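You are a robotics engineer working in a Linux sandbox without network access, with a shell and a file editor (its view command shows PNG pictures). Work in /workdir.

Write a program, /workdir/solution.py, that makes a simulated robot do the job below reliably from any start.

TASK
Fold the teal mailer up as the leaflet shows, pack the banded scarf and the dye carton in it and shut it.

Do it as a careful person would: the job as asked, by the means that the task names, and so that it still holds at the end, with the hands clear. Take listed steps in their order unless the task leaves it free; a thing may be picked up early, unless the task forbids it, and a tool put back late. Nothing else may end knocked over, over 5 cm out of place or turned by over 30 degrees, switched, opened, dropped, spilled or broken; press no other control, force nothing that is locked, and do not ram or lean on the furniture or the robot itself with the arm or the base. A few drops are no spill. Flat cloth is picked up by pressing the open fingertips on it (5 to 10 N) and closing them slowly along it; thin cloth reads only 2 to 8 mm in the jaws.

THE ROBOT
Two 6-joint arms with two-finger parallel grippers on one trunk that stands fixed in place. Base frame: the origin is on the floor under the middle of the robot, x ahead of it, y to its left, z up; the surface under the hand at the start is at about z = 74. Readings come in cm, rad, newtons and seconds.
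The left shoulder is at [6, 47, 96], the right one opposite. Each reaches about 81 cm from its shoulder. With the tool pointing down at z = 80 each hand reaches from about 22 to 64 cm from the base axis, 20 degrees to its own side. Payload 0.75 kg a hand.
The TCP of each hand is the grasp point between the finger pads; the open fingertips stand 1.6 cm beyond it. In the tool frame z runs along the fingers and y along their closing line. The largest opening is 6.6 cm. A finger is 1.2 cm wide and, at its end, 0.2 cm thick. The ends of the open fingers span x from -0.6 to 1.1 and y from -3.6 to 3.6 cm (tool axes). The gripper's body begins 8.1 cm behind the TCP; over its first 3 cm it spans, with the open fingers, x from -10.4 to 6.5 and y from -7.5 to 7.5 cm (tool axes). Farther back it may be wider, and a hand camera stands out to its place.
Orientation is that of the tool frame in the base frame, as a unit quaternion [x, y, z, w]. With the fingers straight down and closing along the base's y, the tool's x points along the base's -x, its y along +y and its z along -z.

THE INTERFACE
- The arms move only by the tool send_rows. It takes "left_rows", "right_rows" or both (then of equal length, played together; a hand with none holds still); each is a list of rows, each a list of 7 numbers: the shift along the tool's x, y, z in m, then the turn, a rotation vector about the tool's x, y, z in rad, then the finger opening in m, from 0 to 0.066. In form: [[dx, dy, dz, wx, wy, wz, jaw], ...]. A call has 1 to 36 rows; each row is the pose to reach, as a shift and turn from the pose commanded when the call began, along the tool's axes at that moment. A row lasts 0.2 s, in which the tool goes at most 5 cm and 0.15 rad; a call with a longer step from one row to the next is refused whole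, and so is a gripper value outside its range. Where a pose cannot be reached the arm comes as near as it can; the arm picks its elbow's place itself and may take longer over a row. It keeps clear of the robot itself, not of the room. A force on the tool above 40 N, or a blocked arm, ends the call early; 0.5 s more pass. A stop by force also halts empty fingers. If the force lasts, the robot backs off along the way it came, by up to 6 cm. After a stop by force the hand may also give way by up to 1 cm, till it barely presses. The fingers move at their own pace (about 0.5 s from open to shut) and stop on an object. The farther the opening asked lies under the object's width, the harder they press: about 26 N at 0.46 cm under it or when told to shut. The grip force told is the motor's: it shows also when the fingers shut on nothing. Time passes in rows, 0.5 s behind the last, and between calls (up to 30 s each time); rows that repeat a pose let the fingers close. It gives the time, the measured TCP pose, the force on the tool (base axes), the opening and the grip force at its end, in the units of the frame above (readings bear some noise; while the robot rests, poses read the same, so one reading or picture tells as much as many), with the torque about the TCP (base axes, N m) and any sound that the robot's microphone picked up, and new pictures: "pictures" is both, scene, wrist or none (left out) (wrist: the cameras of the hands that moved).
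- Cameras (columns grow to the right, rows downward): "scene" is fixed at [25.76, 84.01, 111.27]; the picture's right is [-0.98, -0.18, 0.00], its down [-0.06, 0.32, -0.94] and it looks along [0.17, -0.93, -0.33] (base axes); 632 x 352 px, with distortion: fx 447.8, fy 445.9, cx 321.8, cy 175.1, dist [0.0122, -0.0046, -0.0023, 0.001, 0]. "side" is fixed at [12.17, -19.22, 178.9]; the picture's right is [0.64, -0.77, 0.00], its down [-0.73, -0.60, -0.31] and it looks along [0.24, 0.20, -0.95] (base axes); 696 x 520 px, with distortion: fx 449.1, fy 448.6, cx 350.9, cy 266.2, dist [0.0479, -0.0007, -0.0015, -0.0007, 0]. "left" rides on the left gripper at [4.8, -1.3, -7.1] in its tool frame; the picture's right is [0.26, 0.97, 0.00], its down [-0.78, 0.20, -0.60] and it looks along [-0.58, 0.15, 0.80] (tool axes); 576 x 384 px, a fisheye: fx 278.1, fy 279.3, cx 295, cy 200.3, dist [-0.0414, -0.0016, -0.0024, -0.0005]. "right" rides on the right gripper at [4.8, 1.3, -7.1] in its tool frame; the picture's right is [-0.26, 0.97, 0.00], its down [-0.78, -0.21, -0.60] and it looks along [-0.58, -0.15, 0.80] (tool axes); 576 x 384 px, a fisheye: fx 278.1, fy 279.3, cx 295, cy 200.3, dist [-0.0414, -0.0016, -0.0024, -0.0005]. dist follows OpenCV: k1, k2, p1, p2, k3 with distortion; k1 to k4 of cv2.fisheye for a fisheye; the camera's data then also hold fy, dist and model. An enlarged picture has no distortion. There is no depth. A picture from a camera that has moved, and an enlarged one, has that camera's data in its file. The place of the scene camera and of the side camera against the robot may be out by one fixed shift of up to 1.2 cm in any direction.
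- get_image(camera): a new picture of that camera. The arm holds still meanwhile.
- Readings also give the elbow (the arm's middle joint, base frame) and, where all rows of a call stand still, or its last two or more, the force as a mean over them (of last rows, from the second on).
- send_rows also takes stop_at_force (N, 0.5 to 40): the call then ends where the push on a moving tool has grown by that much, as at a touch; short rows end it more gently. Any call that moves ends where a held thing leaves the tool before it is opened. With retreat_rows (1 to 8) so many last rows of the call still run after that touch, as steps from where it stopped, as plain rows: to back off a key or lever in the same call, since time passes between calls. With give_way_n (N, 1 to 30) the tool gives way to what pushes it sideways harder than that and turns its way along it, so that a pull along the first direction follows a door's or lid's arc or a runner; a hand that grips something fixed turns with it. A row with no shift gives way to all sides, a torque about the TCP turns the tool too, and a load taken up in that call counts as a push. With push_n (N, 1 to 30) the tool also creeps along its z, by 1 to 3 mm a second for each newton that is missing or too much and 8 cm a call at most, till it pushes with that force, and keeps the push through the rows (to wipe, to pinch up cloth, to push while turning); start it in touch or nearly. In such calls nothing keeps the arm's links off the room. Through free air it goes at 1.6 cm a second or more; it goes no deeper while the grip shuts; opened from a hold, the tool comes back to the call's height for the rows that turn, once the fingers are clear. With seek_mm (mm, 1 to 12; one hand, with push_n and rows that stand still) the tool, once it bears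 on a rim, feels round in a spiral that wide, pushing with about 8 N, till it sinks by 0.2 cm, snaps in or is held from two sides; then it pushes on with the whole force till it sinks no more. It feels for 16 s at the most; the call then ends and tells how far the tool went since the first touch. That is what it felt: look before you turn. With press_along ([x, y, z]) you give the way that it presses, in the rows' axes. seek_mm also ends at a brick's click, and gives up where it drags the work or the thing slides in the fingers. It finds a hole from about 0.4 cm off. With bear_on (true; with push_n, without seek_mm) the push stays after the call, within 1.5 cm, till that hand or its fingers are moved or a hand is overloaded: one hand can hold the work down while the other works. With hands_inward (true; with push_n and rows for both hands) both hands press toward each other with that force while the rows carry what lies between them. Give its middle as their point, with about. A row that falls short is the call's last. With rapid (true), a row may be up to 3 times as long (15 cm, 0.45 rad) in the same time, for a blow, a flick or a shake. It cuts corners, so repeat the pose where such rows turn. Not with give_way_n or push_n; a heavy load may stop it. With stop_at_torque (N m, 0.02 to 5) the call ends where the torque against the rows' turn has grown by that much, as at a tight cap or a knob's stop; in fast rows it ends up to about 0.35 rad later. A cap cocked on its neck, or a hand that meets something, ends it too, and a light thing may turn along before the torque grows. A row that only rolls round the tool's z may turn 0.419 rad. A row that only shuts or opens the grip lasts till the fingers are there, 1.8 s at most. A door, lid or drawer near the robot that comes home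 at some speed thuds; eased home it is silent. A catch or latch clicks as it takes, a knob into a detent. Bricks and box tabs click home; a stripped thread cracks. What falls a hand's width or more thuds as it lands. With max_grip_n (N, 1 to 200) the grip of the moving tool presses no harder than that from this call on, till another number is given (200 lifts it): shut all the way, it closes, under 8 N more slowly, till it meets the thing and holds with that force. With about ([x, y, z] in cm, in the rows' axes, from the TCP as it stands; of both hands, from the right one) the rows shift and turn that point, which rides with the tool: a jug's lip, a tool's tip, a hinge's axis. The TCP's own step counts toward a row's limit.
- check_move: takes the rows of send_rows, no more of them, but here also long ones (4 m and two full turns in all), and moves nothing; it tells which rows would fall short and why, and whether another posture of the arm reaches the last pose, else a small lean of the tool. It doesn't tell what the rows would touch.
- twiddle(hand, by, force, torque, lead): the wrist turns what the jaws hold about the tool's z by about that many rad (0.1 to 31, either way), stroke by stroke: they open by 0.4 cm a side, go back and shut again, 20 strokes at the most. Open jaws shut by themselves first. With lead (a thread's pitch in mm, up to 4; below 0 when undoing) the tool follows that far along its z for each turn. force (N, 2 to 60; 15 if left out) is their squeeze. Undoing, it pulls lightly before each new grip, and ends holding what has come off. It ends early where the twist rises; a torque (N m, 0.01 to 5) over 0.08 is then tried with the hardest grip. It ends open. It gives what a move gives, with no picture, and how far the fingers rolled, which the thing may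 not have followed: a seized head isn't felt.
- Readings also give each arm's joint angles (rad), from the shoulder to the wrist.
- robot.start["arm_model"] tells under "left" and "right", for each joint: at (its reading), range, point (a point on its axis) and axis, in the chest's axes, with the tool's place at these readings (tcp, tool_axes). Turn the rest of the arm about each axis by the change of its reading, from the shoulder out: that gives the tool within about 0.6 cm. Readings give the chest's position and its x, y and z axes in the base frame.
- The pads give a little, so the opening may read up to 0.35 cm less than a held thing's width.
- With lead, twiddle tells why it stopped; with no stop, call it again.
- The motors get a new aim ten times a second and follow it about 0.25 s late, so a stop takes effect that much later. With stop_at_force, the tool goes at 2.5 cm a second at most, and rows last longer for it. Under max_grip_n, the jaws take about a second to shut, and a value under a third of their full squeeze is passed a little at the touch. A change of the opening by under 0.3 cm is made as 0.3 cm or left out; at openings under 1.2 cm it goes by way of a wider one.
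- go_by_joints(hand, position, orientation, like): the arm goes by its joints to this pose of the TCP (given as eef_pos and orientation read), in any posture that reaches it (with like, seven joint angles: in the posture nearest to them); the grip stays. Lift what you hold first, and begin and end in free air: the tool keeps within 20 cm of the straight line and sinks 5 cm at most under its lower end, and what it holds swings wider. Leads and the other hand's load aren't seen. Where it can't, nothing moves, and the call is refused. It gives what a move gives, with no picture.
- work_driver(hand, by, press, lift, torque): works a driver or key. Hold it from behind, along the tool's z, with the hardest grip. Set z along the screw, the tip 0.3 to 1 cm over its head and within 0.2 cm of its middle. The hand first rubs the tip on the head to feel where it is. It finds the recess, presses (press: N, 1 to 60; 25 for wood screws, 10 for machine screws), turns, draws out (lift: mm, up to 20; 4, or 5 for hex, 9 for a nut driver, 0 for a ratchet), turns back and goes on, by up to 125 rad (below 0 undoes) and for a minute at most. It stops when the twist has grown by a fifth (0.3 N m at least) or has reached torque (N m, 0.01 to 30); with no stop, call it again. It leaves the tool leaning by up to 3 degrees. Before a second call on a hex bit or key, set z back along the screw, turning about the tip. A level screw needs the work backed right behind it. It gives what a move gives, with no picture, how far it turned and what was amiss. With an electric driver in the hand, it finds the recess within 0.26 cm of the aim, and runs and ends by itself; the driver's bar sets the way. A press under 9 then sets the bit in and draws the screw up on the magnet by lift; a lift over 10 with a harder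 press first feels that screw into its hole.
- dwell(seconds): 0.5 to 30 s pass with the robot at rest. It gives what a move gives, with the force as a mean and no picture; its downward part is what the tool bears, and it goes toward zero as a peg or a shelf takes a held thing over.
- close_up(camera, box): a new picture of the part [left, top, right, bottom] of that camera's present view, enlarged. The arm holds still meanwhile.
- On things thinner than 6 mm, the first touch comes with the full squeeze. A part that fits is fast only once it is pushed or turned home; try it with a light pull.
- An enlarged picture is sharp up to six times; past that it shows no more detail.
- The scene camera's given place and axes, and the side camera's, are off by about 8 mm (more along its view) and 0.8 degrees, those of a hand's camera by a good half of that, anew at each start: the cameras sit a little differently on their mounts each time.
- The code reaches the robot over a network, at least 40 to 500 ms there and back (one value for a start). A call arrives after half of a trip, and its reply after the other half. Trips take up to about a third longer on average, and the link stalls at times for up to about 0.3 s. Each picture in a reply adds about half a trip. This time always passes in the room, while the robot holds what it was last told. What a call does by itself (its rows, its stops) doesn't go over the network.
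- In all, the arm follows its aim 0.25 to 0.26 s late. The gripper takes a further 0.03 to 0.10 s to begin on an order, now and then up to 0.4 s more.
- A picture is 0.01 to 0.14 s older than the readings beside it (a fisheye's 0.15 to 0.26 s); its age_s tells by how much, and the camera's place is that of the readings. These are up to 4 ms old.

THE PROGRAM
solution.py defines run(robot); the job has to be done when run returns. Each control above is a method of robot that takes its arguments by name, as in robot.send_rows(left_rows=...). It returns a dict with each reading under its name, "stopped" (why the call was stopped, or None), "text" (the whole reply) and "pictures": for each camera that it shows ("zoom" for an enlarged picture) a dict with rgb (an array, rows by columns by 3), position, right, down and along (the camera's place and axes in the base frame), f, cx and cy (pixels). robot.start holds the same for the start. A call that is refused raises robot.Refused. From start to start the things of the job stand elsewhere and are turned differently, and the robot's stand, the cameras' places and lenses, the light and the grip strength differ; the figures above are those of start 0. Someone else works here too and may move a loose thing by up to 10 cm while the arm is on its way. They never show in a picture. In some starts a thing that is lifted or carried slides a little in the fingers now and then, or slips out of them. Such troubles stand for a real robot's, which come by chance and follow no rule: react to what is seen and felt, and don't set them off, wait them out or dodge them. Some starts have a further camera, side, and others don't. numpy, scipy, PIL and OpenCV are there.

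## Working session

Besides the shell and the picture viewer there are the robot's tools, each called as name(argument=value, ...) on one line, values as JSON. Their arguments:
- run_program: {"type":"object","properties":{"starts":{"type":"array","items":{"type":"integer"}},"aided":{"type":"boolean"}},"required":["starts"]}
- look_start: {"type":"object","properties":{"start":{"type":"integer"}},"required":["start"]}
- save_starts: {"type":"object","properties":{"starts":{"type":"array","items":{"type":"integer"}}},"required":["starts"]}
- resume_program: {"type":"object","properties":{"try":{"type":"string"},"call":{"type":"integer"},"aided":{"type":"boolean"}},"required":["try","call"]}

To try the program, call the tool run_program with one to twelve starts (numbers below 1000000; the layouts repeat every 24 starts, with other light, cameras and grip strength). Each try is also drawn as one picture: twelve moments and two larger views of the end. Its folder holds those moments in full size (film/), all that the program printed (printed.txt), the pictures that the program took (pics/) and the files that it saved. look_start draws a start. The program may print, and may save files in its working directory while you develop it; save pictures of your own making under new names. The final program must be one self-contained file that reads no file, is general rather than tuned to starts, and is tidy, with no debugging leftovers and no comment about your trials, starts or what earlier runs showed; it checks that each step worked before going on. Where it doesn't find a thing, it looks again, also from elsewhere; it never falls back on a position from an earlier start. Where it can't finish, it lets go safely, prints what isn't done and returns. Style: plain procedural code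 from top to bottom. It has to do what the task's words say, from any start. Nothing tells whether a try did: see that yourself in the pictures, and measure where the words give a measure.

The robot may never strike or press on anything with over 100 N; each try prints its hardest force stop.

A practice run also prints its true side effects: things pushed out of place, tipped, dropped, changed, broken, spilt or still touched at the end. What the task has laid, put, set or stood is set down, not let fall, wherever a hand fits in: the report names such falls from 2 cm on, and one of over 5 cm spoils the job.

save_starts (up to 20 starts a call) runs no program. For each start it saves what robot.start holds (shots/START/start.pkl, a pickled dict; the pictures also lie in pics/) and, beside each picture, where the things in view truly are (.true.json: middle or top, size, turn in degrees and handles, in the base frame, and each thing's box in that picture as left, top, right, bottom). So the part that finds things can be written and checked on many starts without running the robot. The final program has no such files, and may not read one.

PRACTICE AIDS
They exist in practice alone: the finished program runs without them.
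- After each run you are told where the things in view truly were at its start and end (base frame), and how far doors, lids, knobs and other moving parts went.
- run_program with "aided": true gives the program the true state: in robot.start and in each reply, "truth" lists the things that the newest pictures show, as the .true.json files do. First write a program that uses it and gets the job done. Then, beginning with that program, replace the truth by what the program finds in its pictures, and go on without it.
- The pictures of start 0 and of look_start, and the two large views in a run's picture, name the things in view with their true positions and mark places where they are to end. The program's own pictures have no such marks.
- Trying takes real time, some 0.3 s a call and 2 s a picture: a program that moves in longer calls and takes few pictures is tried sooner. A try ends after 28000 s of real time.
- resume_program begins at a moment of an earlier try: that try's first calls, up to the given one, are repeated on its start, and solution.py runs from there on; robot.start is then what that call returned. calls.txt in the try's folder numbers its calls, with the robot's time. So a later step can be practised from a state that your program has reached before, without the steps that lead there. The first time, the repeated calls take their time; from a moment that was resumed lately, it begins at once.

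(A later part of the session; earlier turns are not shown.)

run_program(starts=[0,3,7,15,16,20], aided=true)

```text
start 0: the program ran to its end; ended at 930 s after 321 calls; force stops 3, the hardest at 40 N; side effects: none; picture: runs/072_start0/film.png
truly, at the start (base frame, cm): teal mailer middle [26.8, 10.2, 74.1], turned -98.0 degrees; banded scarf middle [43.2, -38.2, 75.8], turned 147.0 degrees; teal mailer inside top [27.2, 10.2, 74.3], turned -98.0 degrees; dye carton middle [49.1, -30.1, 75.8], turned 138.0 degrees; goods board middle [46.1, -34.2, 74.4], turned 143.0 degrees; teal mailer back wall middle [35.5, 9.0, 74.1], turned to -0.0 degrees (shut 90.0, open 0.0); teal mailer right outer wall middle [24.9, -2.1, 74.1], turned to -0.0 degrees (shut 90.0, open 0.0); teal mailer right back ear middle [33.7, -2.4, 74.1], turned to 0.0 degrees (shut 90.0, open 0.0); teal mailer front wall middle [18.1, 11.5, 74.1], turned to 0.0 degrees (shut 90.0, open 0.0); teal mailer right wall top middle [24.4, -5.6, 74.1], turned to 0.0 degrees (shut 90.0, open 0.0); teal mailer right front ear middle [16.5, 0.1, 74.1], turned to -0.0 degrees (shut 90.0, open 0.0); teal mailer left outer wall middle [28.6, 22.6, 74.1], turned to -0.0 degrees (shut 90.0, open 0.0); teal mailer left back ear middle [37.0, 20.3, 74.1], turned to 0.0 degrees (shut 90.0, open 0.0); teal mailer lid middle [44.0, 7.7, 74.1], turned to -0.0 degrees (shut 90.0, open 0.0); teal mailer right lid wing middle [42.5, -2.7, 74.1], turned to 0.0 degrees (shut 90.0, open 0.0); teal mailer right inner wall middle [23.9, -9.0, 74.1], turned to 0.0 degrees (shut 90.0, open 0.0)
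truly, at the end (base frame, cm): teal mailer middle [38.4, 8.6, 74.1], turned -89.0 degrees; banded scarf middle [43.2, -38.2, 75.8], turned 147.0 degrees; teal mailer inside top [38.8, 8.6, 74.3], turned -89.0 degrees; dye carton middle [49.1, -30.1, 75.8], turned 138.0 degrees; teal mailer left lid wing middle [44.6, 19.2, 86.0], turned to 0.1 degrees (shut 90.0, open 0.0); teal mailer right lid wing middle [44.9, -1.8, 86.0], turned to 0.0 degrees (shut 90.0, open 0.0); teal mailer right inner wall middle [38.6, -2.1, 82.0], turned to 6.1 degrees (shut 90.0, open 0.0); teal mailer right wall top middle [38.6, -4.3, 79.4], turned to 73.4 degrees (shut 90.0, open 0.0); teal mailer tuck flap middle [45.2, 8.7, 94.2], turned to -0.0 degrees (shut 90.0, open 0.0); teal mailer right outer wall middle [38.6, -2.6, 76.7], turned to 52.5 degrees (shut 90.0, open 0.0); teal mailer left front ear middle [35.0, 17.1, 77.3], turned to 101.1 degrees (shut 90.0, open 0.0); teal mailer left back ear middle [41.6, 17.3, 77.3], turned to 98.2 degrees (shut 90.0, open 0.0); teal mailer right front ear middle [35.2, 0.0, 77.3], turned to 100.6 degrees (shut 90.0, open 0.0); teal mailer left wall top middle [38.2, 24.6, 74.2], turned to -0.7 degrees (shut 90.0, open 0.0); teal mailer left inner wall middle [38.1, 28.0, 74.3], turned to 0.7 degrees (shut 90.0, open 0.0); teal mailer right back ear middle [41.9, 0.1, 77.3], turned to 99.2 degrees (shut 90.0, open 0.0)
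truly, parts that move: teal mailer back wall turns from 90 (shut) to 0 (open) degrees: -0 at the start, -0 to 99.4 on the way, 87.1 at the end; teal mailer right outer wall turns from 90 (shut) to 0 (open) degrees: -0 at the start, -0 to 92.4 on the way, 52.5 at the end; teal mailer right back ear turns from 90 (shut) to 0 (open) degrees: 0 at the start, -28.5 to 166.1 on the way, 99.2 at the end; teal mailer front wall turns from 90 (shut) to 0 (open) degrees: 0 at the start, 0 to 147.1 on the way, 87.7 at the end; teal mailer right wall top turns from 90 (shut) to 0 (open) degrees: 0 at the start, -0.8 to 128.4 on the way, 73.4 at the end; teal mailer right front ear turns from 90 (shut) to 0 (open) degrees: -0 at the start, -25 to 172 on the way, 100.6 at the end; teal mailer left outer wall turns from 90 (shut) to 0 (open) degrees: -0 at the start, -0.1 to 0.5 on the way, 0.4 at the end; teal mailer left back ear turns from 90 (shut) to 0 (open) degrees: 0 at the start, -28.4 to 165 on the way, 98.2 at the end
l (36.6,6.8,-90) 
[316] raise_walls (37.0,6.9,-91) front=87 lfe=-7 rfe=-10
[329] raise_walls/crease_back_wall (37.0,7.0,-91) 
[370] raise_walls (36.4,7.1,-89) back=87 lbe=-10 rbe=-13
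[370] STATE raise_walls real 749
[383] fold_ears/fold_ear (36.5,7.2,-89) 
[419] fold_ears (36.6,7.2,-89) back=77 lbe=99
[432] fold_ears/fold_ear (36.7,7.4,-89) 
[468] fold_ears (36.8,7.4,-89) front=77 lfe=102
[481] fold_ears/fold_ear (36.8,7.4,-89) 
[518] fold_ears (36.8,7.4,-89) rbe=99
[531] fold_ears/fold_ear (36.8,7.3,-89) 
[568] fold_ears (36.8,7.3,-89) rfe=99
[581] fold_ears/straighten_walls (36.9,7.2,-89) 
[616] fold_ears (36.9,7.2,-89) front=88 back=88
[616] STATE fold_ears real 1151
[632] fold_sides/lift_side (36.9,7.0,-90) 
[684] fold_sides (37.1,7.1,-89) ro=35 rt=8 ri=17
[700] fold_sides/latch_side (37.2,6.9,-89) 
[756] fold_sides (37.1,6.8,-89) ro=50 rt=56 ri=51 rfe=90 rbe=90
[772] fold_sides/latch_side (37.1,6.7,-89) 
[794]   TEXT fold_sides/latch_side/squeeze_side stopped in row 7 (right hand): the force on the tool passed its limit at 40 N (the readings are from after the stop); the commanded pose is now the measured one
[794] BLOCKED stopped in row 7 (right hand): the force on the tool passed its limit at 40 N (the readings are from after the ['latch_side:940', 'squeeze_side:912', 'go:652', 'play:236']
[814] fold_sides (37.3,7.0,-90) front=73 back=70 ro=52 rt=73 ri=-1 rfe=102 rbe=99
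[830] fold_sides/latch_side (37.5,7.0,-90) front=89
[852]   TEXT fold_sides/latch_side/squeeze_side stopped in row 8 (right hand): the force on the tool passed its limit at 40 N (the readings are from after the stop); the commanded pose is now the measured one
[852] BLOCKED stopped in row 8 (right hand): the force on the tool passed its limit at 40 N (the readings are from after the ['latch_side:940', 'squeeze_side:912', 'go:652', 'play:236']
[871] fold_sides (37.7,8.0,-89) back=88 ro=52 rt=73 ri=6
[887] fold_sides/latch_side (37.7,7.8,-89) 
[909]   TEXT fold_sides/latch_side/squeeze_side stopped in row 8 (right hand): the force on the tool passed its limit at 40 N (the readings are from after the stop); the commanded pose is now the measured one
[909] BLOCKED stopped in row 8 (right hand): the force on the tool passed its limit at 40 N (the readings are from after the ['latch_side:940', 'squeeze_side:912', 'go:652', 'play:236']
[930] fold_sides (37.9,8.7,-88) ro=52 rt=73 ri=6
[930] ERR Stuck the right outer panel does not stay folded ['guarded:1370', 'fold_sides:1271', 'fold:1226']

start 3: the program ran to its end; ended at 916 s after 343 calls; force stops 1, the hardest at 40 N; side effects: none; picture: runs/072_start3/film.png
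truly, at the start (base frame, cm): teal mailer middle [36.9, 15.1, 74.1], turned -122.0 degrees; banded scarf middle [54.2, -26.7, 75.8], turned 180.0 degrees; teal mailer inside top [37.2, 14.9, 74.3], turned -122.0 degrees; dye carton middle [54.9, -16.7, 75.8], turned 171.0 degrees; teal mailer front wall middle [29.5, 19.7, 74.1], turned to 0.0 degrees (shut 90.0, open 0.0); teal mailer back wall middle [44.4, 10.4, 74.1], turned to -0.0 degrees (shut 90.0, open 0.0); teal mailer left outer wall middle [43.5, 25.7, 74.1], turned to -0.0 degrees (shut 90.0, open 0.0); teal mailer left front ear middle [35.6, 29.4, 74.1], turned to -0.0 degrees (shut 90.0, open 0.0); teal mailer left back ear middle [50.3, 20.2, 74.1], turned to 0.0 degrees (shut 90.0, open 0.0); teal mailer left wall top middle [45.4, 28.6, 74.1], turned to 0.0 degrees (shut 90.0, open 0.0); teal mailer right outer wall middle [30.3, 4.5, 74.1], turned to -0.0 degrees (shut 90.0, open 0.0); teal mailer right front ear middle [23.5, 9.9, 74.1], turned to -0.0 degrees (shut 90.0, open 0.0); teal mailer right back ear middle [38.2, 0.7, 74.1], turned to 0.0 degrees (shut 90.0, open 0.0); teal mailer left inner wall middle [47.2, 31.5, 74.1], turned to 0.0 degrees (shut 90.0, open 0.0); teal mailer lid middle [51.7, 5.8, 74.1], turned to -0.0 degrees (shut 90.0, open 0.0); teal mailer right wall top middle [28.4, 1.5, 74.1], turned to 0.0 degrees (shut 90.0, open 0.0)
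truly, at the end (base frame, cm): teal mailer middle [32.0, 8.3, 79.8], turned -72.0 degrees; banded scarf middle [54.2, -26.7, 75.8], turned 180.0 degrees; teal mailer inside top [32.2, 8.3, 79.4], turned -72.0 degrees; dye carton middle [54.9, -16.7, 75.8], turned 171.0 degrees; teal mailer left front ear middle [32.3, 17.5, 83.7], turned to 97.0 degrees (shut 90.0, open 0.0); teal mailer left outer wall middle [28.1, 20.1, 79.8], turned to -0.7 degrees (shut 90.0, open 0.0); teal mailer left wall top middle [27.0, 23.4, 79.8], turned to 0.6 degrees (shut 90.0, open 0.0); teal mailer right front ear middle [37.7, 0.7, 83.7], turned to 89.7 degrees (shut 90.0, open 0.0); teal mailer front wall middle [34.5, 9.1, 86.1], turned to 81.1 degrees (shut 90.0, open 0.0); teal mailer left inner wall middle [26.0, 26.7, 79.8], turned to 0.7 degrees (shut 90.0, open 0.0); teal mailer right outer wall middle [37.9, -1.7, 80.0], turned to 51.2 degrees (shut 90.0, open 0.0); teal mailer right wall top middle [41.1, -2.7, 80.2], turned to 48.6 degrees (shut 90.0, open 0.0); teal mailer left back ear middle [32.7, 17.5, 76.6], turned to 99.0 degrees (shut 90.0, open 0.0); teal mailer right inner wall middle [41.4, 0.6, 80.3], turned to 62.7 degrees (shut 90.0, open 0.0); teal mailer left lid wing middle [40.4, 22.1, 74.2], turned to 0.4 degrees (shut 90.0, open 0.0); teal mailer right back ear middle [38.1, 0.7, 76.7], turned to 87.8 degrees (shut 90.0, open 0.0)
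truly, parts that move: teal mailer front wall turns from 90 (shut) to 0 (open) degrees: 0 at the start, 0 to 146.3 on the way, 81.1 at the end; teal mailer back wall turns from 90 (shut) to 0 (open) degrees: -0 at the start, -0 to 99.1 on the way, 85.4 at the end; teal mailer left outer wall turns from 90 (shut) to 0 (open) degrees: -0 at the start, -0.9 to 1.9 on the way, -0.7 at the end; teal mailer left front ear turns from 90 (shut) to 0 (open) degrees: -0 at the start, -23.1 to 166.8 on the way, 97 at the end; teal mailer left back ear turns from 90 (shut) to 0 (open) degrees: 0 at the start, -22.2 to 166.7 on the way, 99 at the end; teal mailer left wall top turns from 90 (shut) to 0 (open) degrees: 0 at the start, -0.9 to 1.2 on the way, 0.6 at the end; teal mailer right outer wall turns from 90 (shut) to 0 (open) degrees: -0 at the start, -0 to 90.9 on the way, 51.2 at the end; teal mailer right front ear turns from 90 (shut) to 0 (open) degrees: -0 at the start, -22.9 to 166.3 on the way, 89.7 at the end
=-9
[292] raise_walls/crease_back_wall (37.9,6.6,-99) 
[329] raise_walls (37.0,6.9,-96) back=83 lbe=-4 rbe=-8
[329] STATE raise_walls real 644
[341] fold_ears/fold_ear (37.0,7.0,-96) 
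[374] fold_ears (37.0,7.0,-96) back=74 lbe=100
[385] fold_ears/fold_ear (37.0,7.1,-96) 
[418] fold_ears (37.0,7.2,-96) front=78 lfe=99
[430] fold_ears/fold_ear (37.1,7.1,-96) 
[465] fold_ears (37.2,7.1,-96) rbe=97
[476] fold_ears/fold_ear (37.2,7.1,-96) 
[511] fold_ears (37.2,7.1,-96) rfe=100
[523] fold_ears/straighten_walls (37.2,7.0,-96) 
[555] fold_ears (37.2,7.0,-97) front=87 back=85
[555] STATE fold_ears real 1019
[569] fold_sides/lift_side (37.3,6.8,-97) 
[617] fold_sides (37.5,6.7,-97) ro=34 rt=4 ri=21
[617] slide (37.5,6.7,-97) > (36.5,6.0,-90) goal (36.5,6.0,-90)
[643] fold_sides/stage (36.2,7.3,-90) ro=27 rfe=92
[656] fold_sides/latch_side (36.4,7.2,-90) 
[682]   TEXT fold_sides/latch_side/squeeze_side stopped in row 5 (right hand): the force on the tool passed its limit at 40 N (the readings are from after the stop); the commanded pose is now the measured one
[682] BLOCKED stopped in row 5 (right hand): the force on the tool passed its limit at 40 N (the readings are from after the ['latch_side:940', 'squeeze_side:915', 'go:652', 'play:236']
[700] fold_sides (28.7,7.1,-83) front=82 back=0 ro=52 rt=49 ri=63 rfe=88 rbe=86
[700] slide (28.7,7.1,-83) > (36.5,6.0,-90) goal (36.5,6.0,-90)
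[717]   TEXT fold_sides/stage/slide_box/free_front_wall right hand out of reach, approached as far as the arm can: row 1 (row 1: the arm can't take that pose from this posture; short by 0.0 cm and 0.07 rad)
[727] fold_sides/stage (34.2,7.3,-87) ro=43
[727] slide (34.2,7.3,-87) > (36.5,6.0,-90) goal (36.5,6.0,-90)
[754] fold_sides/stage (34.6,8.3,-85) 
[754] slide (34.6,8.3,-85) > (36.5,6.0,-90) goal (36.5,6.0,-90)
[781] fold_sides/stage (34.4,8.7,-83) 
[781] slide (34.4,8.7,-83) > (36.5,6.0,-90) goal (36.5,6.0,-90)
[807] fold_sides/stage (33.8,9.0,-82) 
[807] slide (33.8,9.0,-82) > (36.5,6.0,-90) goal (36.5,6.0,-90)
[834] fold_sides/stage (33.7,8.3,-78) ro=50
[834] slide (33.7,8.3,-78) > (36.5,6.0,-90) goal (36.5,6.0,-90)
[861] fold_sides/stage (33.5,8.0,-76) 
[861] slide (33.5,8.0,-76) > (36.5,6.0,-90) goal (36.5,6.0,-90)
[889] fold_sides/stage (33.2,8.4,-75) ro=48
[889] slide (33.2,8.4,-75) > (36.5,6.0,-90) goal (36.5,6.0,-90)
[916] fold_sides/stage (32.6,8.1,-72) ro=51
[916] ERR Stuck the mailer does not slide into reach ['guarded:1370', 'fold_sides:1271', 'fold:1228', 'stage:1156']

start 7: the program ran to its end; ended at 1205 s after 440 calls; force stops 0; side effects: none; picture: runs/072_start7/film.png
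truly, at the start (base frame, cm): teal mailer middle [35.8, 9.8, 74.1], turned -86.0 degrees; banded scarf middle [40.0, -25.9, 75.8], turned 88.0 degrees; teal mailer inside top [36.2, 9.9, 74.3], turned -86.0 degrees; dye carton middle [49.9, -26.9, 75.8], turned 79.0 degrees; teal mailer left outer wall middle [34.9, 22.3, 74.1], turned to -0.0 degrees (shut 90.0, open 0.0); teal mailer left back ear middle [43.6, 21.9, 74.1], turned to 0.0 degrees (shut 90.0, open 0.0); teal mailer back wall middle [44.6, 10.5, 74.1], turned to -0.0 degrees (shut 90.0, open 0.0); teal mailer left wall top middle [34.6, 25.8, 74.1], turned to 0.0 degrees (shut 90.0, open 0.0); teal mailer left front ear middle [26.3, 20.6, 74.1], turned to -0.0 degrees (shut 90.0, open 0.0); teal mailer front wall middle [27.1, 9.2, 74.1], turned to 0.0 degrees (shut 90.0, open 0.0); teal mailer left inner wall middle [34.4, 29.2, 74.1], turned to 0.0 degrees (shut 90.0, open 0.0); teal mailer left lid wing middle [52.5, 21.6, 74.1], turned to 0.0 degrees (shut 90.0, open 0.0); teal mailer lid middle [53.2, 11.1, 74.1], turned to -0.0 degrees (shut 90.0, open 0.0); goods board middle [45.0, -26.4, 74.4], turned 84.0 degrees; teal mailer right back ear middle [45.3, -1.0, 74.1], turned to 0.0 degrees (shut 90.0, open 0.0); teal mailer right outer wall middle [36.7, -2.6, 74.1], turned to -0.0 degrees (shut 90.0, open 0.0)
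truly, at the end (base frame, cm): teal mailer middle [36.5, 6.1, 74.1], turned -90.0 degrees; banded scarf middle [36.1, 5.3, 75.2], turned 90.0 degrees; teal mailer inside top [36.9, 6.1, 74.3], turned -90.0 degrees; dye carton middle [35.9, 5.3, 77.1], turned 90.0 degrees; teal mailer left wall top middle [36.5, 15.1, 80.4], turned to 91.5 degrees (shut 90.0, open 0.0); teal mailer right wall top middle [36.6, -2.9, 80.5], turned to 88.2 degrees (shut 90.0, open 0.0); teal mailer left outer wall middle [36.5, 15.4, 77.3], turned to 89.6 degrees (shut 90.0, open 0.0); teal mailer right outer wall middle [36.6, -3.3, 77.3], turned to 89.6 degrees (shut 90.0, open 0.0); teal mailer left lid wing middle [36.6, 14.3, 77.9], turned to 89.3 degrees (shut 90.0, open 0.0); teal mailer right lid wing middle [36.7, -2.1, 77.9], turned to 89.6 degrees (shut 90.0, open 0.0); teal mailer left inner wall middle [36.5, 14.7, 77.3], turned to 87.8 degrees (shut 90.0, open 0.0); teal mailer right inner wall middle [36.6, -2.6, 77.4], turned to 91.2 degrees (shut 90.0, open 0.0); teal mailer right front ear middle [33.4, -2.9, 77.2], turned to 90.0 degrees (shut 90.0, open 0.0); teal mailer left front ear middle [33.3, 15.0, 77.2], turned to 89.9 degrees (shut 90.0, open 0.0); teal mailer left back ear middle [39.6, 15.1, 77.1], turned to 89.7 degrees (shut 90.0, open 0.0); teal mailer right back ear middle [39.7, -2.9, 77.1], turned to 90.0 degrees (shut 90.0, open 0.0)
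truly, parts that move: teal mailer left outer wall turns from 90 (shut) to 0 (open) degrees: -0 at the start, -0.1 to 90.6 on the way, 89.6 at the end; teal mailer left back ear turns from 90 (shut) to 0 (open) degrees: 0 at the start, -25.1 to 164.9 on the way, 89.7 at the end; teal mailer back wall turns from 90 (shut) to 0 (open) degrees: -0 at the start, -0 to 99.1 on the way, 90.9 at the end; teal mailer left wall top turns from 90 (shut) to 0 (open) degrees: 0 at the start, -0.9 to 99.1 on the way, 91.5 at the end; teal mailer left front ear turns from 90 (shut) to 0 (open) degrees: -0 at the start, -19 to 167.2 on the way, 89.9 at the end; teal mailer front wall turns from 90 (shut) to 0 (open) degrees: 0 at the start, 0 to 144.7 on the way, 89.3 at the end; teal mailer left inner wall turns from 90 (shut) to 0 (open) degrees: 0 at the start, 0 to 110.3 on the way, 87.8 at the end; teal mailer left lid wing turns from 90 (shut) to 0 (open) degrees: 0 at the start, -0.5 to 149.5 on the way, 89.3 at the end
lls/lift_wall/raise_wall (36.5,8.8,-89) lfe=15
[218] raise_walls (36.7,8.7,-89) front=45 lfe=17
[230] raise_walls/crease_front_wall (36.7,8.8,-89) 
[259] raise_walls (37.2,8.8,-91) front=86 lfe=-2 rfe=-6
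[271] raise_walls/crease_back_wall (37.3,8.8,-91) 
[309] raise_walls (36.5,9.0,-88) back=85 lbe=-6 rbe=-10
[309] STATE raise_walls real 649
[320] fold_ears/fold_ear (36.6,9.2,-88) 
[354] fold_ears (36.6,9.2,-88) back=75 lbe=98
[365] fold_ears/fold_ear (36.7,9.3,-88) 
[399] fold_ears (36.7,9.2,-88) front=77 lfe=100
[410] fold_ears/fold_ear (36.7,9.2,-88) 
[443] fold_ears (36.7,9.2,-88) rbe=97
[455] fold_ears/fold_ear (36.7,9.2,-88) 
[488] fold_ears (36.7,9.2,-88) rfe=100
[500] fold_ears/straighten_walls (36.8,9.1,-88) 
[531] fold_ears (36.8,9.1,-88) front=86 back=87
[531] STATE fold_ears real 1031
[544] fold_sides/lift_side (37.0,9.0,-88) front=90
[591] fold_sides (37.1,9.0,-87) front=86 ro=34 rt=1 ri=23
[591] slide (37.1,9.0,-87) > (36.5,6.0,-90) goal (36.5,6.0,-90)
[617] fold_sides/stage (36.4,7.3,-90) ro=28 rfe=91
[631] fold_sides/latch_side (36.6,7.1,-90) front=90
[649]   TEXT fold_sides/latch_side/roll_side stopped in row 9 (right hand): the held thing left the tool; the commanded pose is now the measured one
[657]   TEXT fold_sides/latch_side/squeeze_side heard: click, click
[686] fold_sides (36.7,7.0,-90) back=88 ro=90 rt=90 ri=90 rbe=90
[686] slide (36.7,7.0,-90) > (36.5,6.0,-80) goal (36.5,6.0,-80)
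[713] fold_sides/stage (36.3,6.1,-80) 
[727] fold_sides/lift_side (36.2,6.2,-80) 
[775] fold_sides (36.3,6.1,-80) lo=36 lt=1 li=22
[789] fold_sides/latch_side (36.2,6.2,-80) 
[814]   TEXT fold_sides/latch_side/squeeze_side heard: click, click
[841] fold_sides (36.2,6.5,-80) lo=90 lt=92 li=87 lfe=90
[841] STATE fold_sides real 1669
[841] slide (36.2,6.5,-80) > (36.5,6.0,-88) goal (36.5,6.0,-88)
[868] pack_goods/stage (36.3,5.9,-88) lbe=90
[872] banded scarf [40.0, -25.9, 75.8] 88.0
[878] banded scarf [40.0, -25.9, 75.8] 88.0
[924] pack_goods (36.4,5.7,-88) 
[929] dye carton [49.9, -26.9, 75.8] 79.0
[934] dye carton [49.9, -26.9, 75.8] 79.0
[980] pack_goods (36.4,5.7,-87) 
[980] STATE pack_goods real 1919
[992] shut_box/fold_wing (36.4,5.6,-87) 
[1041] shut_box (36.2,5.3,-89) rw=90
[1053] shut_box/fold_wing (36.2,5.4,-89) 
[1103] shut_box (36.1,5.6,-88) lw=89
[1115] shut_box/fold_tuck (36.2,5.6,-88) 
[1152] shut_box (36.4,5.8,-89) tuck=57
[1164] shut_box/shut_lid (36.4,5.8,-89) 
[1205] shut_box (36.4,5.9,-89) lid=91 tuck=57
[1205] STATE shut_box real 2302

start 15: the program ran to its end; ended at 1520 s after 547 calls; force stops 2, the hardest at 40 N; side effects: none; picture: runs/072_start15/film.png
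truly, at the start (base frame, cm): teal mailer middle [38.7, 0.9, 74.1], turned -42.0 degrees; banded scarf middle [48.2, -27.9, 75.8], turned -53.0 degrees; teal mailer inside top [38.9, 1.2, 74.3], turned -42.0 degrees; dye carton middle [39.8, -33.4, 75.8], turned -62.0 degrees; teal mailer left outer wall middle [29.4, 9.2, 74.1], turned to -0.0 degrees (shut 90.0, open 0.0); teal mailer left back ear middle [35.9, 15.0, 74.1], turned to 0.0 degrees (shut 90.0, open 0.0); teal mailer back wall middle [44.6, 7.4, 74.1], turned to -0.0 degrees (shut 90.0, open 0.0); teal mailer left wall top middle [26.8, 11.6, 74.1], turned to 0.0 degrees (shut 90.0, open 0.0); teal mailer left front ear middle [24.3, 2.1, 74.1], turned to -0.0 degrees (shut 90.0, open 0.0); goods board middle [44.0, -30.7, 74.4], turned -57.0 degrees; teal mailer front wall middle [32.8, -5.7, 74.1], turned to 0.0 degrees (shut 90.0, open 0.0); teal mailer left inner wall middle [24.2, 13.8, 74.1], turned to 0.0 degrees (shut 90.0, open 0.0); teal mailer left lid wing middle [42.5, 20.9, 74.1], turned to 0.0 degrees (shut 90.0, open 0.0); teal mailer lid middle [50.3, 13.8, 74.1], turned to -0.0 degrees (shut 90.0, open 0.0); teal mailer right outer wall middle [48.0, -7.5, 74.1], turned to -0.0 degrees (shut 90.0, open 0.0); teal mailer right back ear middle [53.0, -0.4, 74.1], turned to 0.0 degrees (shut 90.0, open 0.0)
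truly, at the end (base frame, cm): teal mailer middle [29.4, 6.1, 74.1], turned -72.0 degrees; banded scarf middle [31.9, 6.6, 75.2], turned 109.0 degrees; teal mailer inside top [29.8, 6.3, 74.3], turned -72.0 degrees; dye carton middle [31.7, 6.5, 77.1], turned 110.0 degrees; teal mailer left lid wing middle [29.4, 14.8, 85.6], turned to 88.2 degrees (shut 90.0, open 0.0); teal mailer right lid wing middle [34.6, -0.8, 85.6], turned to 88.5 degrees (shut 90.0, open 0.0); teal mailer right wall top middle [32.3, -2.4, 80.5], turned to 89.0 degrees (shut 90.0, open 0.0); teal mailer left wall top middle [25.3, 18.4, 79.6], turned to 45.9 degrees (shut 90.0, open 0.0); teal mailer left inner wall middle [26.3, 15.5, 80.4], turned to 71.7 degrees (shut 90.0, open 0.0); teal mailer tuck flap middle [31.0, 6.7, 92.1], turned to 66.1 degrees (shut 90.0, open 0.0); teal mailer lid middle [34.2, 7.7, 85.9], turned to 7.8 degrees (shut 90.0, open 0.0); teal mailer right outer wall middle [32.4, -2.7, 77.3], turned to 89.6 degrees (shut 90.0, open 0.0); teal mailer left back ear middle [29.8, 15.3, 77.2], turned to 99.4 degrees (shut 90.0, open 0.0); teal mailer right inner wall middle [32.2, -2.0, 77.4], turned to 90.4 degrees (shut 90.0, open 0.0); teal mailer right back ear middle [35.3, -1.4, 77.2], turned to 89.6 degrees (shut 90.0, open 0.0); teal mailer right front ear middle [29.3, -3.4, 77.2], turned to 90.0 degrees (shut 90.0, open 0.0)
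truly, parts that move: teal mailer left outer wall turns from 90 (shut) to 0 (open) degrees: -0 at the start, -0.2 to 90.5 on the way, 53.8 at the end; teal mailer left back ear turns from 90 (shut) to 0 (open) degrees: 0 at the start, -28.9 to 166.5 on the way, 99.4 at the end; teal mailer back wall turns from 90 (shut) to 0 (open) degrees: -0 at the start, -0 to 100.2 on the way, 90.5 at the end; teal mailer left wall top turns from 90 (shut) to 0 (open) degrees: 0 at the start, -0.9 to 99 on the way, 45.9 at the end; teal mailer left front ear turns from 90 (shut) to 0 (open) degrees: -0 at the start, -22.7 to 168.7 on the way, 100.7 at the end; teal mailer front wall turns from 90 (shut) to 0 (open) degrees: 0 at the start, -0.1 to 146.2 on the way, 90.3 at the end; teal mailer left inner wall turns from 90 (shut) to 0 (open) degrees: 0 at the start, 0 to 110.6 on the way, 71.7 at the end; teal mailer left lid wing turns from 90 (shut) to 0 (open) degrees: 0 at the start, -0.2 to 149.4 on the way, 88.2 at the end
des/latch_side/roll_side stopped in row 9 (left hand): the held thing left the tool; the commanded pose is now the measured one
[883] fold_sides (36.5,6.3,-80) lo=90 lt=70 li=109 lfe=90 lbe=90
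[883] STATE fold_sides real 1773
[883] slide (36.5,6.3,-80) > (36.5,6.0,-88) goal (36.5,6.0,-88)
[910] pack_goods/stage (36.3,6.0,-87) 
[914] banded scarf [48.2, -27.9, 75.8] -53.0
[919] banded scarf [48.2, -27.9, 75.8] -53.0
[971] pack_goods (37.8,3.0,-82) lo=52 lt=55 li=62
[971] slide (37.8,3.0,-82) > (36.5,6.0,-88) goal (36.5,6.0,-88)
[998] pack_goods/stage (36.5,6.0,-87) 
[1004] dye carton [39.8, -33.4, 75.8] -62.0
[1009] dye carton [39.8, -33.4, 75.8] -62.0
[1060] pack_goods (36.8,5.8,-86) lfe=93
[1060] STATE pack_goods real 2093
[1072] shut_box/fold_wing (36.8,5.7,-86) lbe=94
[1122] shut_box (36.6,5.4,-87) lo=48 rw=89
[1135] shut_box/fold_wing (36.6,5.4,-87) 
[1185] shut_box (36.5,5.6,-86) lbe=86 lw=89
[1198] shut_box/fold_tuck (36.5,5.7,-86) 
[1236] shut_box (36.6,5.7,-87) tuck=56
[1249] shut_box/shut_lid (36.6,5.8,-86) 
[1267]   TEXT shut_box/shut_lid stopped in row 16 (left hand): the force on the tool passed its limit at 40 N (the readings are from after the stop); the commanded pose is now the measured one
[1267] BLOCKED stopped in row 16 (left hand): the force on the tool passed its limit at 40 N (the readings are from after the ['shut_lid:1006', 'go:652', 'play:236']
[1285] shut_box (29.9,6.1,-78) lid=5 tuck=66 lo=52 lt=46 li=73 lbe=99
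[1285] slide (29.9,6.1,-78) > (36.5,6.0,-88) goal (36.5,6.0,-88)
[1312] shut_box/stage (36.3,6.2,-87) lfe=101
[1325] shut_box/shut_lid (36.3,6.2,-87) 
[1366] shut_box (30.0,7.4,-83) lid=6 tuck=62 lw=85
[1366] slide (30.0,7.4,-83) > (36.5,6.0,-88) goal (36.5,6.0,-88)
[1394] shut_box/stage (36.2,6.4,-87) 
[1406] shut_box/shut_lid (36.2,6.4,-86) 
[1447] shut_box (29.8,7.1,-81) lid=7 tuck=65
[1447] slide (29.8,7.1,-81) > (36.5,6.0,-88) goal (36.5,6.0,-88)
[1474] shut_box/stage (36.0,6.5,-86) 
[1486] shut_box/shut_lid (36.0,6.5,-85) 
[1502]   TEXT shut_box/shut_lid stopped in row 16 (left hand): the force on the tool passed its limit at 40 N (the readings are from after the stop); the commanded pose is now the measured one
[1502] BLOCKED stopped in row 16 (left hand): the force on the tool passed its limit at 40 N (the readings are from after the ['shut_lid:1006', 'go:652', 'play:236']
[1520] shut_box (29.4,6.4,-71) lid=8 tuck=66
[1520] ERR Stuck the lid panel does not stay folded ['guarded:1370', 'shut_box:1287', 'fold:1226']

start 16: the program ran to its end; ended at 1269 s after 459 calls; force stops 0; side effects: dye carton was let fall 2 cm into its place; picture: runs/072_start16/film.png
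truly, at the start (base frame, cm): teal mailer middle [36.2, 19.1, 74.1], turned -80.0 degrees; banded scarf middle [39.1, -20.8, 75.8], turned 149.0 degrees; teal mailer inside top [36.6, 19.2, 74.3], turned -80.0 degrees; dye carton middle [44.8, -12.7, 75.8], turned 140.0 degrees; teal mailer back wall middle [44.9, 20.6, 74.1], turned to -0.0 degrees (shut 90.0, open 0.0); teal mailer front wall middle [27.6, 17.6, 74.1], turned to 0.0 degrees (shut 90.0, open 0.0); teal mailer left outer wall middle [34.1, 31.4, 74.1], turned to -0.0 degrees (shut 90.0, open 0.0); teal mailer right outer wall middle [38.3, 6.8, 74.1], turned to -0.0 degrees (shut 90.0, open 0.0); teal mailer left back ear middle [42.8, 31.9, 74.1], turned to 0.0 degrees (shut 90.0, open 0.0); teal mailer left front ear middle [25.7, 29.0, 74.1], turned to -0.0 degrees (shut 90.0, open 0.0); teal mailer right back ear middle [46.7, 9.3, 74.1], turned to 0.0 degrees (shut 90.0, open 0.0); teal mailer right front ear middle [29.6, 6.3, 74.1], turned to -0.0 degrees (shut 90.0, open 0.0); teal mailer left wall top middle [33.5, 34.9, 74.1], turned to 0.0 degrees (shut 90.0, open 0.0); teal mailer right wall top middle [38.9, 3.4, 74.1], turned to 0.0 degrees (shut 90.0, open 0.0); teal mailer lid middle [53.4, 22.1, 74.1], turned to -0.0 degrees (shut 90.0, open 0.0); goods board middle [41.9, -16.7, 74.4], turned 145.0 degrees
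truly, at the end (base frame, cm): teal mailer middle [36.1, 7.8, 74.1], turned -88.0 degrees; banded scarf middle [34.6, 7.5, 75.2], turned -88.0 degrees; teal mailer inside top [36.5, 7.8, 74.3], turned -88.0 degrees; dye carton middle [44.5, 7.3, 74.9], turned -88.0 degrees; teal mailer right wall top middle [36.4, -1.2, 80.5], turned to 89.7 degrees (shut 90.0, open 0.0); teal mailer left wall top middle [35.7, 16.8, 80.4], turned to 91.5 degrees (shut 90.0, open 0.0); teal mailer right outer wall middle [36.4, -1.5, 77.3], turned to 89.6 degrees (shut 90.0, open 0.0); teal mailer right lid wing middle [36.5, -0.3, 77.9], turned to 90.4 degrees (shut 90.0, open 0.0); teal mailer left outer wall middle [35.7, 17.2, 77.3], turned to 89.6 degrees (shut 90.0, open 0.0); teal mailer left lid wing middle [35.9, 16.0, 77.9], turned to 89.4 degrees (shut 90.0, open 0.0); teal mailer right inner wall middle [36.4, -0.8, 77.4], turned to 89.6 degrees (shut 90.0, open 0.0); teal mailer left front ear middle [32.5, 16.7, 77.2], turned to 89.6 degrees (shut 90.0, open 0.0); teal mailer left inner wall middle [35.7, 16.5, 77.3], turned to 87.9 degrees (shut 90.0, open 0.0); teal mailer right back ear middle [39.5, -1.0, 77.1], turned to 90.1 degrees (shut 90.0, open 0.0); teal mailer left back ear middle [38.8, 16.9, 77.1], turned to 89.5 degrees (shut 90.0, open 0.0); goods board middle [41.9, -16.7, 74.4], turned 145.0 degrees
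truly, parts that move: teal mailer back wall turns from 90 (shut) to 0 (open) degrees: -0 at the start, -0 to 139.7 on the way, 90.9 at the end; teal mailer front wall turns from 90 (shut) to 0 (open) degrees: 0 at the start, 0 to 145.2 on the way, 89.3 at the end; teal mailer left outer wall turns from 90 (shut) to 0 (open) degrees: -0 at the start, -0.2 to 90.5 on the way, 89.6 at the end; teal mailer right outer wall turns from 90 (shut) to 0 (open) degrees: -0 at the start, -0.1 to 90.6 on the way, 89.6 at the end; teal mailer left back ear turns from 90 (shut) to 0 (open) degrees: 0 at the start, -26.9 to 166.3 on the way, 89.5 at the end; teal mailer left front ear turns from 90 (shut) to 0 (open) degrees: -0 at the start, -20.3 to 169.3 on the way, 89.6 at the end; teal mailer right back ear turns from 90 (shut) to 0 (open) degrees: 0 at the start, -26.8 to 164.4 on the way, 90.1 at the end; teal mailer right front ear turns from 90 (shut) to 0 (open) degrees: -0 at the start, -19.8 to 170.9 on the way, 90 at the end
20.8,-86) 
[400] fold_ears (37.0,20.8,-86) front=77 lfe=101
[412] fold_ears/fold_ear (37.1,20.7,-86) 
[446] fold_ears (37.1,20.7,-86) rbe=98
[457] fold_ears/fold_ear (37.2,20.7,-86) 
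[492] fold_ears (37.2,20.8,-86) rfe=102
[503] fold_ears/straighten_walls (37.2,20.8,-86) 
[535] fold_ears (37.2,20.8,-86) front=87 back=87
[535] STATE fold_ears real 981
[549] fold_sides/lift_side (37.3,20.7,-86) front=90
[596] fold_sides (37.5,20.8,-85) front=87 ro=35 rt=1 ri=23
[596] slide (37.5,20.8,-85) > (36.5,11.0,-90) goal (36.5,11.0,-90)
[623] fold_sides/stage (36.7,11.0,-89) 
[636] fold_sides/latch_side (36.8,11.0,-89) front=90
[661]   TEXT fold_sides/latch_side/squeeze_side heard: click, click
[688] fold_sides (37.0,10.8,-89) back=88 ro=90 rt=93 ri=86 rfe=90 rbe=90
[688] slide (37.0,10.8,-89) > (36.5,6.0,-80) goal (36.5,6.0,-80)
[714] fold_sides/stage (36.7,6.2,-80) 
[728] fold_sides/lift_side (36.8,6.2,-80) 
[777] fold_sides (36.9,6.3,-79) lo=32 lt=6 li=23
[791] fold_sides/latch_side (36.8,6.4,-79) 
[816]   TEXT fold_sides/latch_side/squeeze_side heard: click, click
[844] fold_sides (36.9,6.6,-79) lo=90 lt=93 li=86 lfe=90
[844] STATE fold_sides real 1580
[844] slide (36.9,6.6,-79) > (36.5,7.0,-88) goal (36.5,7.0,-88)
[870] pack_goods/stage (36.3,7.0,-87) lbe=90
[875] banded scarf [39.1, -20.8, 75.8] 149.0
[879] banded scarf [39.1, -20.8, 75.8] 149.0
[928] pack_goods (36.4,6.9,-86) 
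[933] dye carton [44.8, -12.7, 75.8] 140.0
[937] dye carton [44.8, -12.7, 75.8] 140.0
[985] pack_goods (26.4,6.7,-98) 
[985] STATE pack_goods real 1838
[985] slide (26.4,6.7,-98) > (36.5,7.0,-88) goal (36.5,7.0,-88)
[994]   TEXT shut_box/stage/slide_box/pinch_front_wall right hand out of reach, approached as far as the arm can: row 1 (row 1: the arm would meet the robot's body; short by 1.3 cm and 0.0 rad)
[995]   TEXT shut_box/stage/slide_box/pinch_front_wall right hand out of reach, approached as far as the arm can: row 1 (row 1: the arm would meet the robot's body; short by 1.1 cm and 0.017 rad)
[1016] shut_box/stage (28.6,5.6,-82) 
[1016] slide (28.6,5.6,-82) > (36.5,7.0,-88) goal (36.5,7.0,-88)
[1044] shut_box/stage (36.4,7.1,-88) 
[1056] shut_box/fold_wing (36.4,7.1,-88) 
[1104] shut_box (36.3,6.9,-88) rw=90
[1116] shut_box/fold_wing (36.3,6.9,-88) 
[1166] shut_box (36.1,7.2,-87) lw=90
[1178] shut_box/fold_tuck (36.1,7.2,-87) 
[1214] shut_box (36.4,7.4,-88) tuck=56
[1227] shut_box/shut_lid (36.4,7.4,-88) 
[1269] shut_box (36.5,7.5,-88) lid=91 tuck=56
[1269] STATE shut_box real 2261

start 20: the program ran to its end; ended at 1166 s after 451 calls; force stops 1, the hardest at 40 N; side effects: none; picture: runs/072_start20/film.png
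truly, at the start (base frame, cm): teal mailer middle [34.5, 1.5, 74.1], turned -65.0 degrees; banded scarf middle [40.5, -34.2, 75.8], turned 97.0 degrees; teal mailer inside top [34.9, 1.6, 74.3], turned -65.0 degrees; dye carton middle [50.5, -33.7, 75.8], turned 88.0 degrees; goods board middle [45.5, -33.9, 74.4], turned 93.0 degrees; teal mailer right inner wall middle [42.8, -16.1, 74.1], turned to 0.0 degrees (shut 90.0, open 0.0); teal mailer right wall top middle [41.3, -13.0, 74.1], turned to 0.0 degrees (shut 90.0, open 0.0); teal mailer right front ear middle [31.6, -12.6, 74.1], turned to -0.0 degrees (shut 90.0, open 0.0); teal mailer right outer wall middle [39.8, -9.9, 74.1], turned to -0.0 degrees (shut 90.0, open 0.0); teal mailer front wall middle [26.6, -2.3, 74.1], turned to 0.0 degrees (shut 90.0, open 0.0); teal mailer left front ear middle [21.8, 8.2, 74.1], turned to -0.0 degrees (shut 90.0, open 0.0); teal mailer left outer wall middle [29.2, 12.8, 74.1], turned to -0.0 degrees (shut 90.0, open 0.0); teal mailer left wall top middle [27.7, 15.9, 74.1], turned to 0.0 degrees (shut 90.0, open 0.0); teal mailer back wall middle [42.5, 5.2, 74.1], turned to -0.0 degrees (shut 90.0, open 0.0); teal mailer left back ear middle [37.5, 15.5, 74.1], turned to 0.0 degrees (shut 90.0, open 0.0); teal mailer left inner wall middle [26.3, 19.0, 74.1], turned to 0.0 degrees (shut 90.0, open 0.0)
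truly, at the end (base frame, cm): teal mailer middle [36.6, 6.0, 74.1], turned -88.0 degrees; banded scarf middle [36.0, 5.5, 75.2], turned 90.0 degrees; teal mailer inside top [37.0, 6.0, 74.3], turned -88.0 degrees; dye carton middle [36.3, 5.3, 77.1], turned 91.0 degrees; teal mailer left wall top middle [36.4, 15.0, 80.4], turned to 92.5 degrees (shut 90.0, open 0.0); teal mailer right wall top middle [36.9, -3.0, 80.4], turned to 90.7 degrees (shut 90.0, open 0.0); teal mailer left outer wall middle [36.4, 15.3, 77.3], turned to 89.6 degrees (shut 90.0, open 0.0); teal mailer right outer wall middle [36.9, -3.4, 77.3], turned to 89.6 degrees (shut 90.0, open 0.0); teal mailer left lid wing middle [36.5, 14.2, 77.9], turned to 89.4 degrees (shut 90.0, open 0.0); teal mailer right lid wing middle [37.0, -2.2, 77.9], turned to 90.6 degrees (shut 90.0, open 0.0); teal mailer left front ear middle [33.2, 14.9, 77.2], turned to 89.7 degrees (shut 90.0, open 0.0); teal mailer left inner wall middle [36.4, 14.6, 77.3], turned to 86.8 degrees (shut 90.0, open 0.0); teal mailer right inner wall middle [36.9, -2.6, 77.3], turned to 88.7 degrees (shut 90.0, open 0.0); teal mailer right front ear middle [33.7, -3.1, 77.2], turned to 90.0 degrees (shut 90.0, open 0.0); teal mailer right back ear middle [40.0, -2.9, 77.1], turned to 90.0 degrees (shut 90.0, open 0.0); teal mailer left back ear middle [39.5, 15.1, 77.1], turned to 89.5 degrees (shut 90.0, open 0.0)
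truly, parts that move: teal mailer right inner wall turns from 90 (shut) to 0 (open) degrees: 0 at the start, 0 to 111 on the way, 88.7 at the end; teal mailer right wall top turns from 90 (shut) to 0 (open) degrees: 0 at the start, -1.1 to 97.3 on the way, 90.7 at the end; teal mailer right front ear turns from 90 (shut) to 0 (open) degrees: -0 at the start, -14.1 to 164.9 on the way, 90 at the end; teal mailer right outer wall turns from 90 (shut) to 0 (open) degrees: -0 at the start, -0.1 to 90.5 on the way, 89.6 at the end; teal mailer front wall turns from 90 (shut) to 0 (open) degrees: 0 at the start, 0 to 143.2 on the way, 89.4 at the end; teal mailer left front ear turns from 90 (shut) to 0 (open) degrees: -0 at the start, -15.1 to 165.7 on the way, 89.7 at the end; teal mailer left outer wall turns from 90 (shut) to 0 (open) degrees: -0 at the start, -0 to 90.6 on the way, 89.6 at the end; teal mailer left wall top turns from 90 (shut) to 0 (open) degrees: 0 at the start, -0.8 to 99.3 on the way, 92.5 at the end
-1.5]
[117] STATE ready real 296
[128] raise_walls/lift_wall/loosen_ear (37.0,5.7,-87) 
[160] raise_walls/lift_wall/raise_wall (37.2,5.9,-87) lbe=7
[187] raise_walls (37.3,5.9,-88) back=48 lbe=10
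[195] raise_walls/lift_wall/loosen_ear (37.4,6.0,-88) 
[224] raise_walls/lift_wall/raise_wall (37.6,6.2,-88) lfe=11
[249] raise_walls (37.7,6.2,-88) front=45 lfe=14
[260] raise_walls/crease_front_wall (37.7,6.3,-88) 
[289] raise_walls (38.5,6.3,-90) front=85 lfe=-1
[289] slide (38.5,6.3,-90) > (36.5,6.0,-90) goal (36.5,6.0,-90)
[304] raise_walls/stage (37.2,6.1,-90) 
[315] raise_walls/crease_back_wall (37.2,6.2,-90) 
[352] raise_walls (36.2,6.2,-87) back=84 lbe=-8 rbe=-10
[352] STATE raise_walls real 739
[363] fold_ears/fold_ear (36.2,6.3,-87) 
[395] fold_ears (36.2,6.3,-87) back=74 lbe=98
[406] fold_ears/fold_ear (36.2,6.3,-87) 
[440] fold_ears (36.3,6.3,-87) front=77 lfe=99
[450] fold_ears/fold_ear (36.3,6.3,-87) 
[483] fold_ears (36.3,6.3,-87) rbe=97
[494] fold_ears/fold_ear (36.4,6.2,-87) 
[527] fold_ears (36.4,6.2,-87) rfe=98
[538] fold_ears/straighten_walls (36.4,6.2,-87) 
[568] fold_ears (36.4,6.2,-87) front=85 back=86
[568] STATE fold_ears real 1104
[580] fold_sides/lift_side (36.4,6.2,-87) front=90
[626] fold_sides (36.5,6.1,-86) front=85 ro=35 rt=1 ri=22
[639] fold_sides/latch_side (36.6,6.0,-86) front=90
[663]   TEXT fold_sides/latch_side/squeeze_side heard: click, click
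[689] fold_sides (36.6,5.8,-86) back=88 ro=90 rt=93 ri=86 rfe=90 rbe=90
[702] fold_sides/lift_side (36.7,5.9,-86) 
[748] fold_sides (36.8,6.0,-86) lo=31 lt=16 li=14
[762] fold_sides/latch_side (36.9,6.1,-86) 
[788]   TEXT fold_sides/latch_side/squeeze_side heard: click, click
[814] fold_sides (36.8,6.2,-86) lo=90 lt=94 li=86 lfe=90 lbe=90
[814] STATE fold_sides real 1652
[818] banded scarf [40.5, -34.2, 75.8] 97.0
[824] banded scarf [40.5, -34.2, 75.8] 97.0
[868] pack_goods (37.9,5.8,-82) 
[873] dye carton [50.5, -33.7, 75.8] 88.0
[878] dye carton [50.5, -33.7, 75.8] 88.0
[922] pack_goods (38.0,5.7,-82) 
[922] STATE pack_goods real 1863
[922] slide (38.0,5.7,-82) > (36.5,6.0,-88) goal (36.5,6.0,-88)
[947] shut_box/stage (36.4,6.0,-88) 
[958] shut_box/fold_wing (36.5,6.0,-88) 
[1006] shut_box (36.3,5.8,-89) rw=91
[1018] shut_box/fold_wing (36.3,5.8,-89) 
[1067] shut_box (36.1,5.8,-88) lw=89
[1079] shut_box/fold_tuck (36.1,5.8,-88) 
[1114] shut_box (36.4,6.1,-88) tuck=56
[1126] shut_box/shut_lid (36.4,6.1,-88) 
[1166] shut_box (36.4,6.2,-89) lid=91 tuck=56
[1166] STATE shut_box real 2275
```

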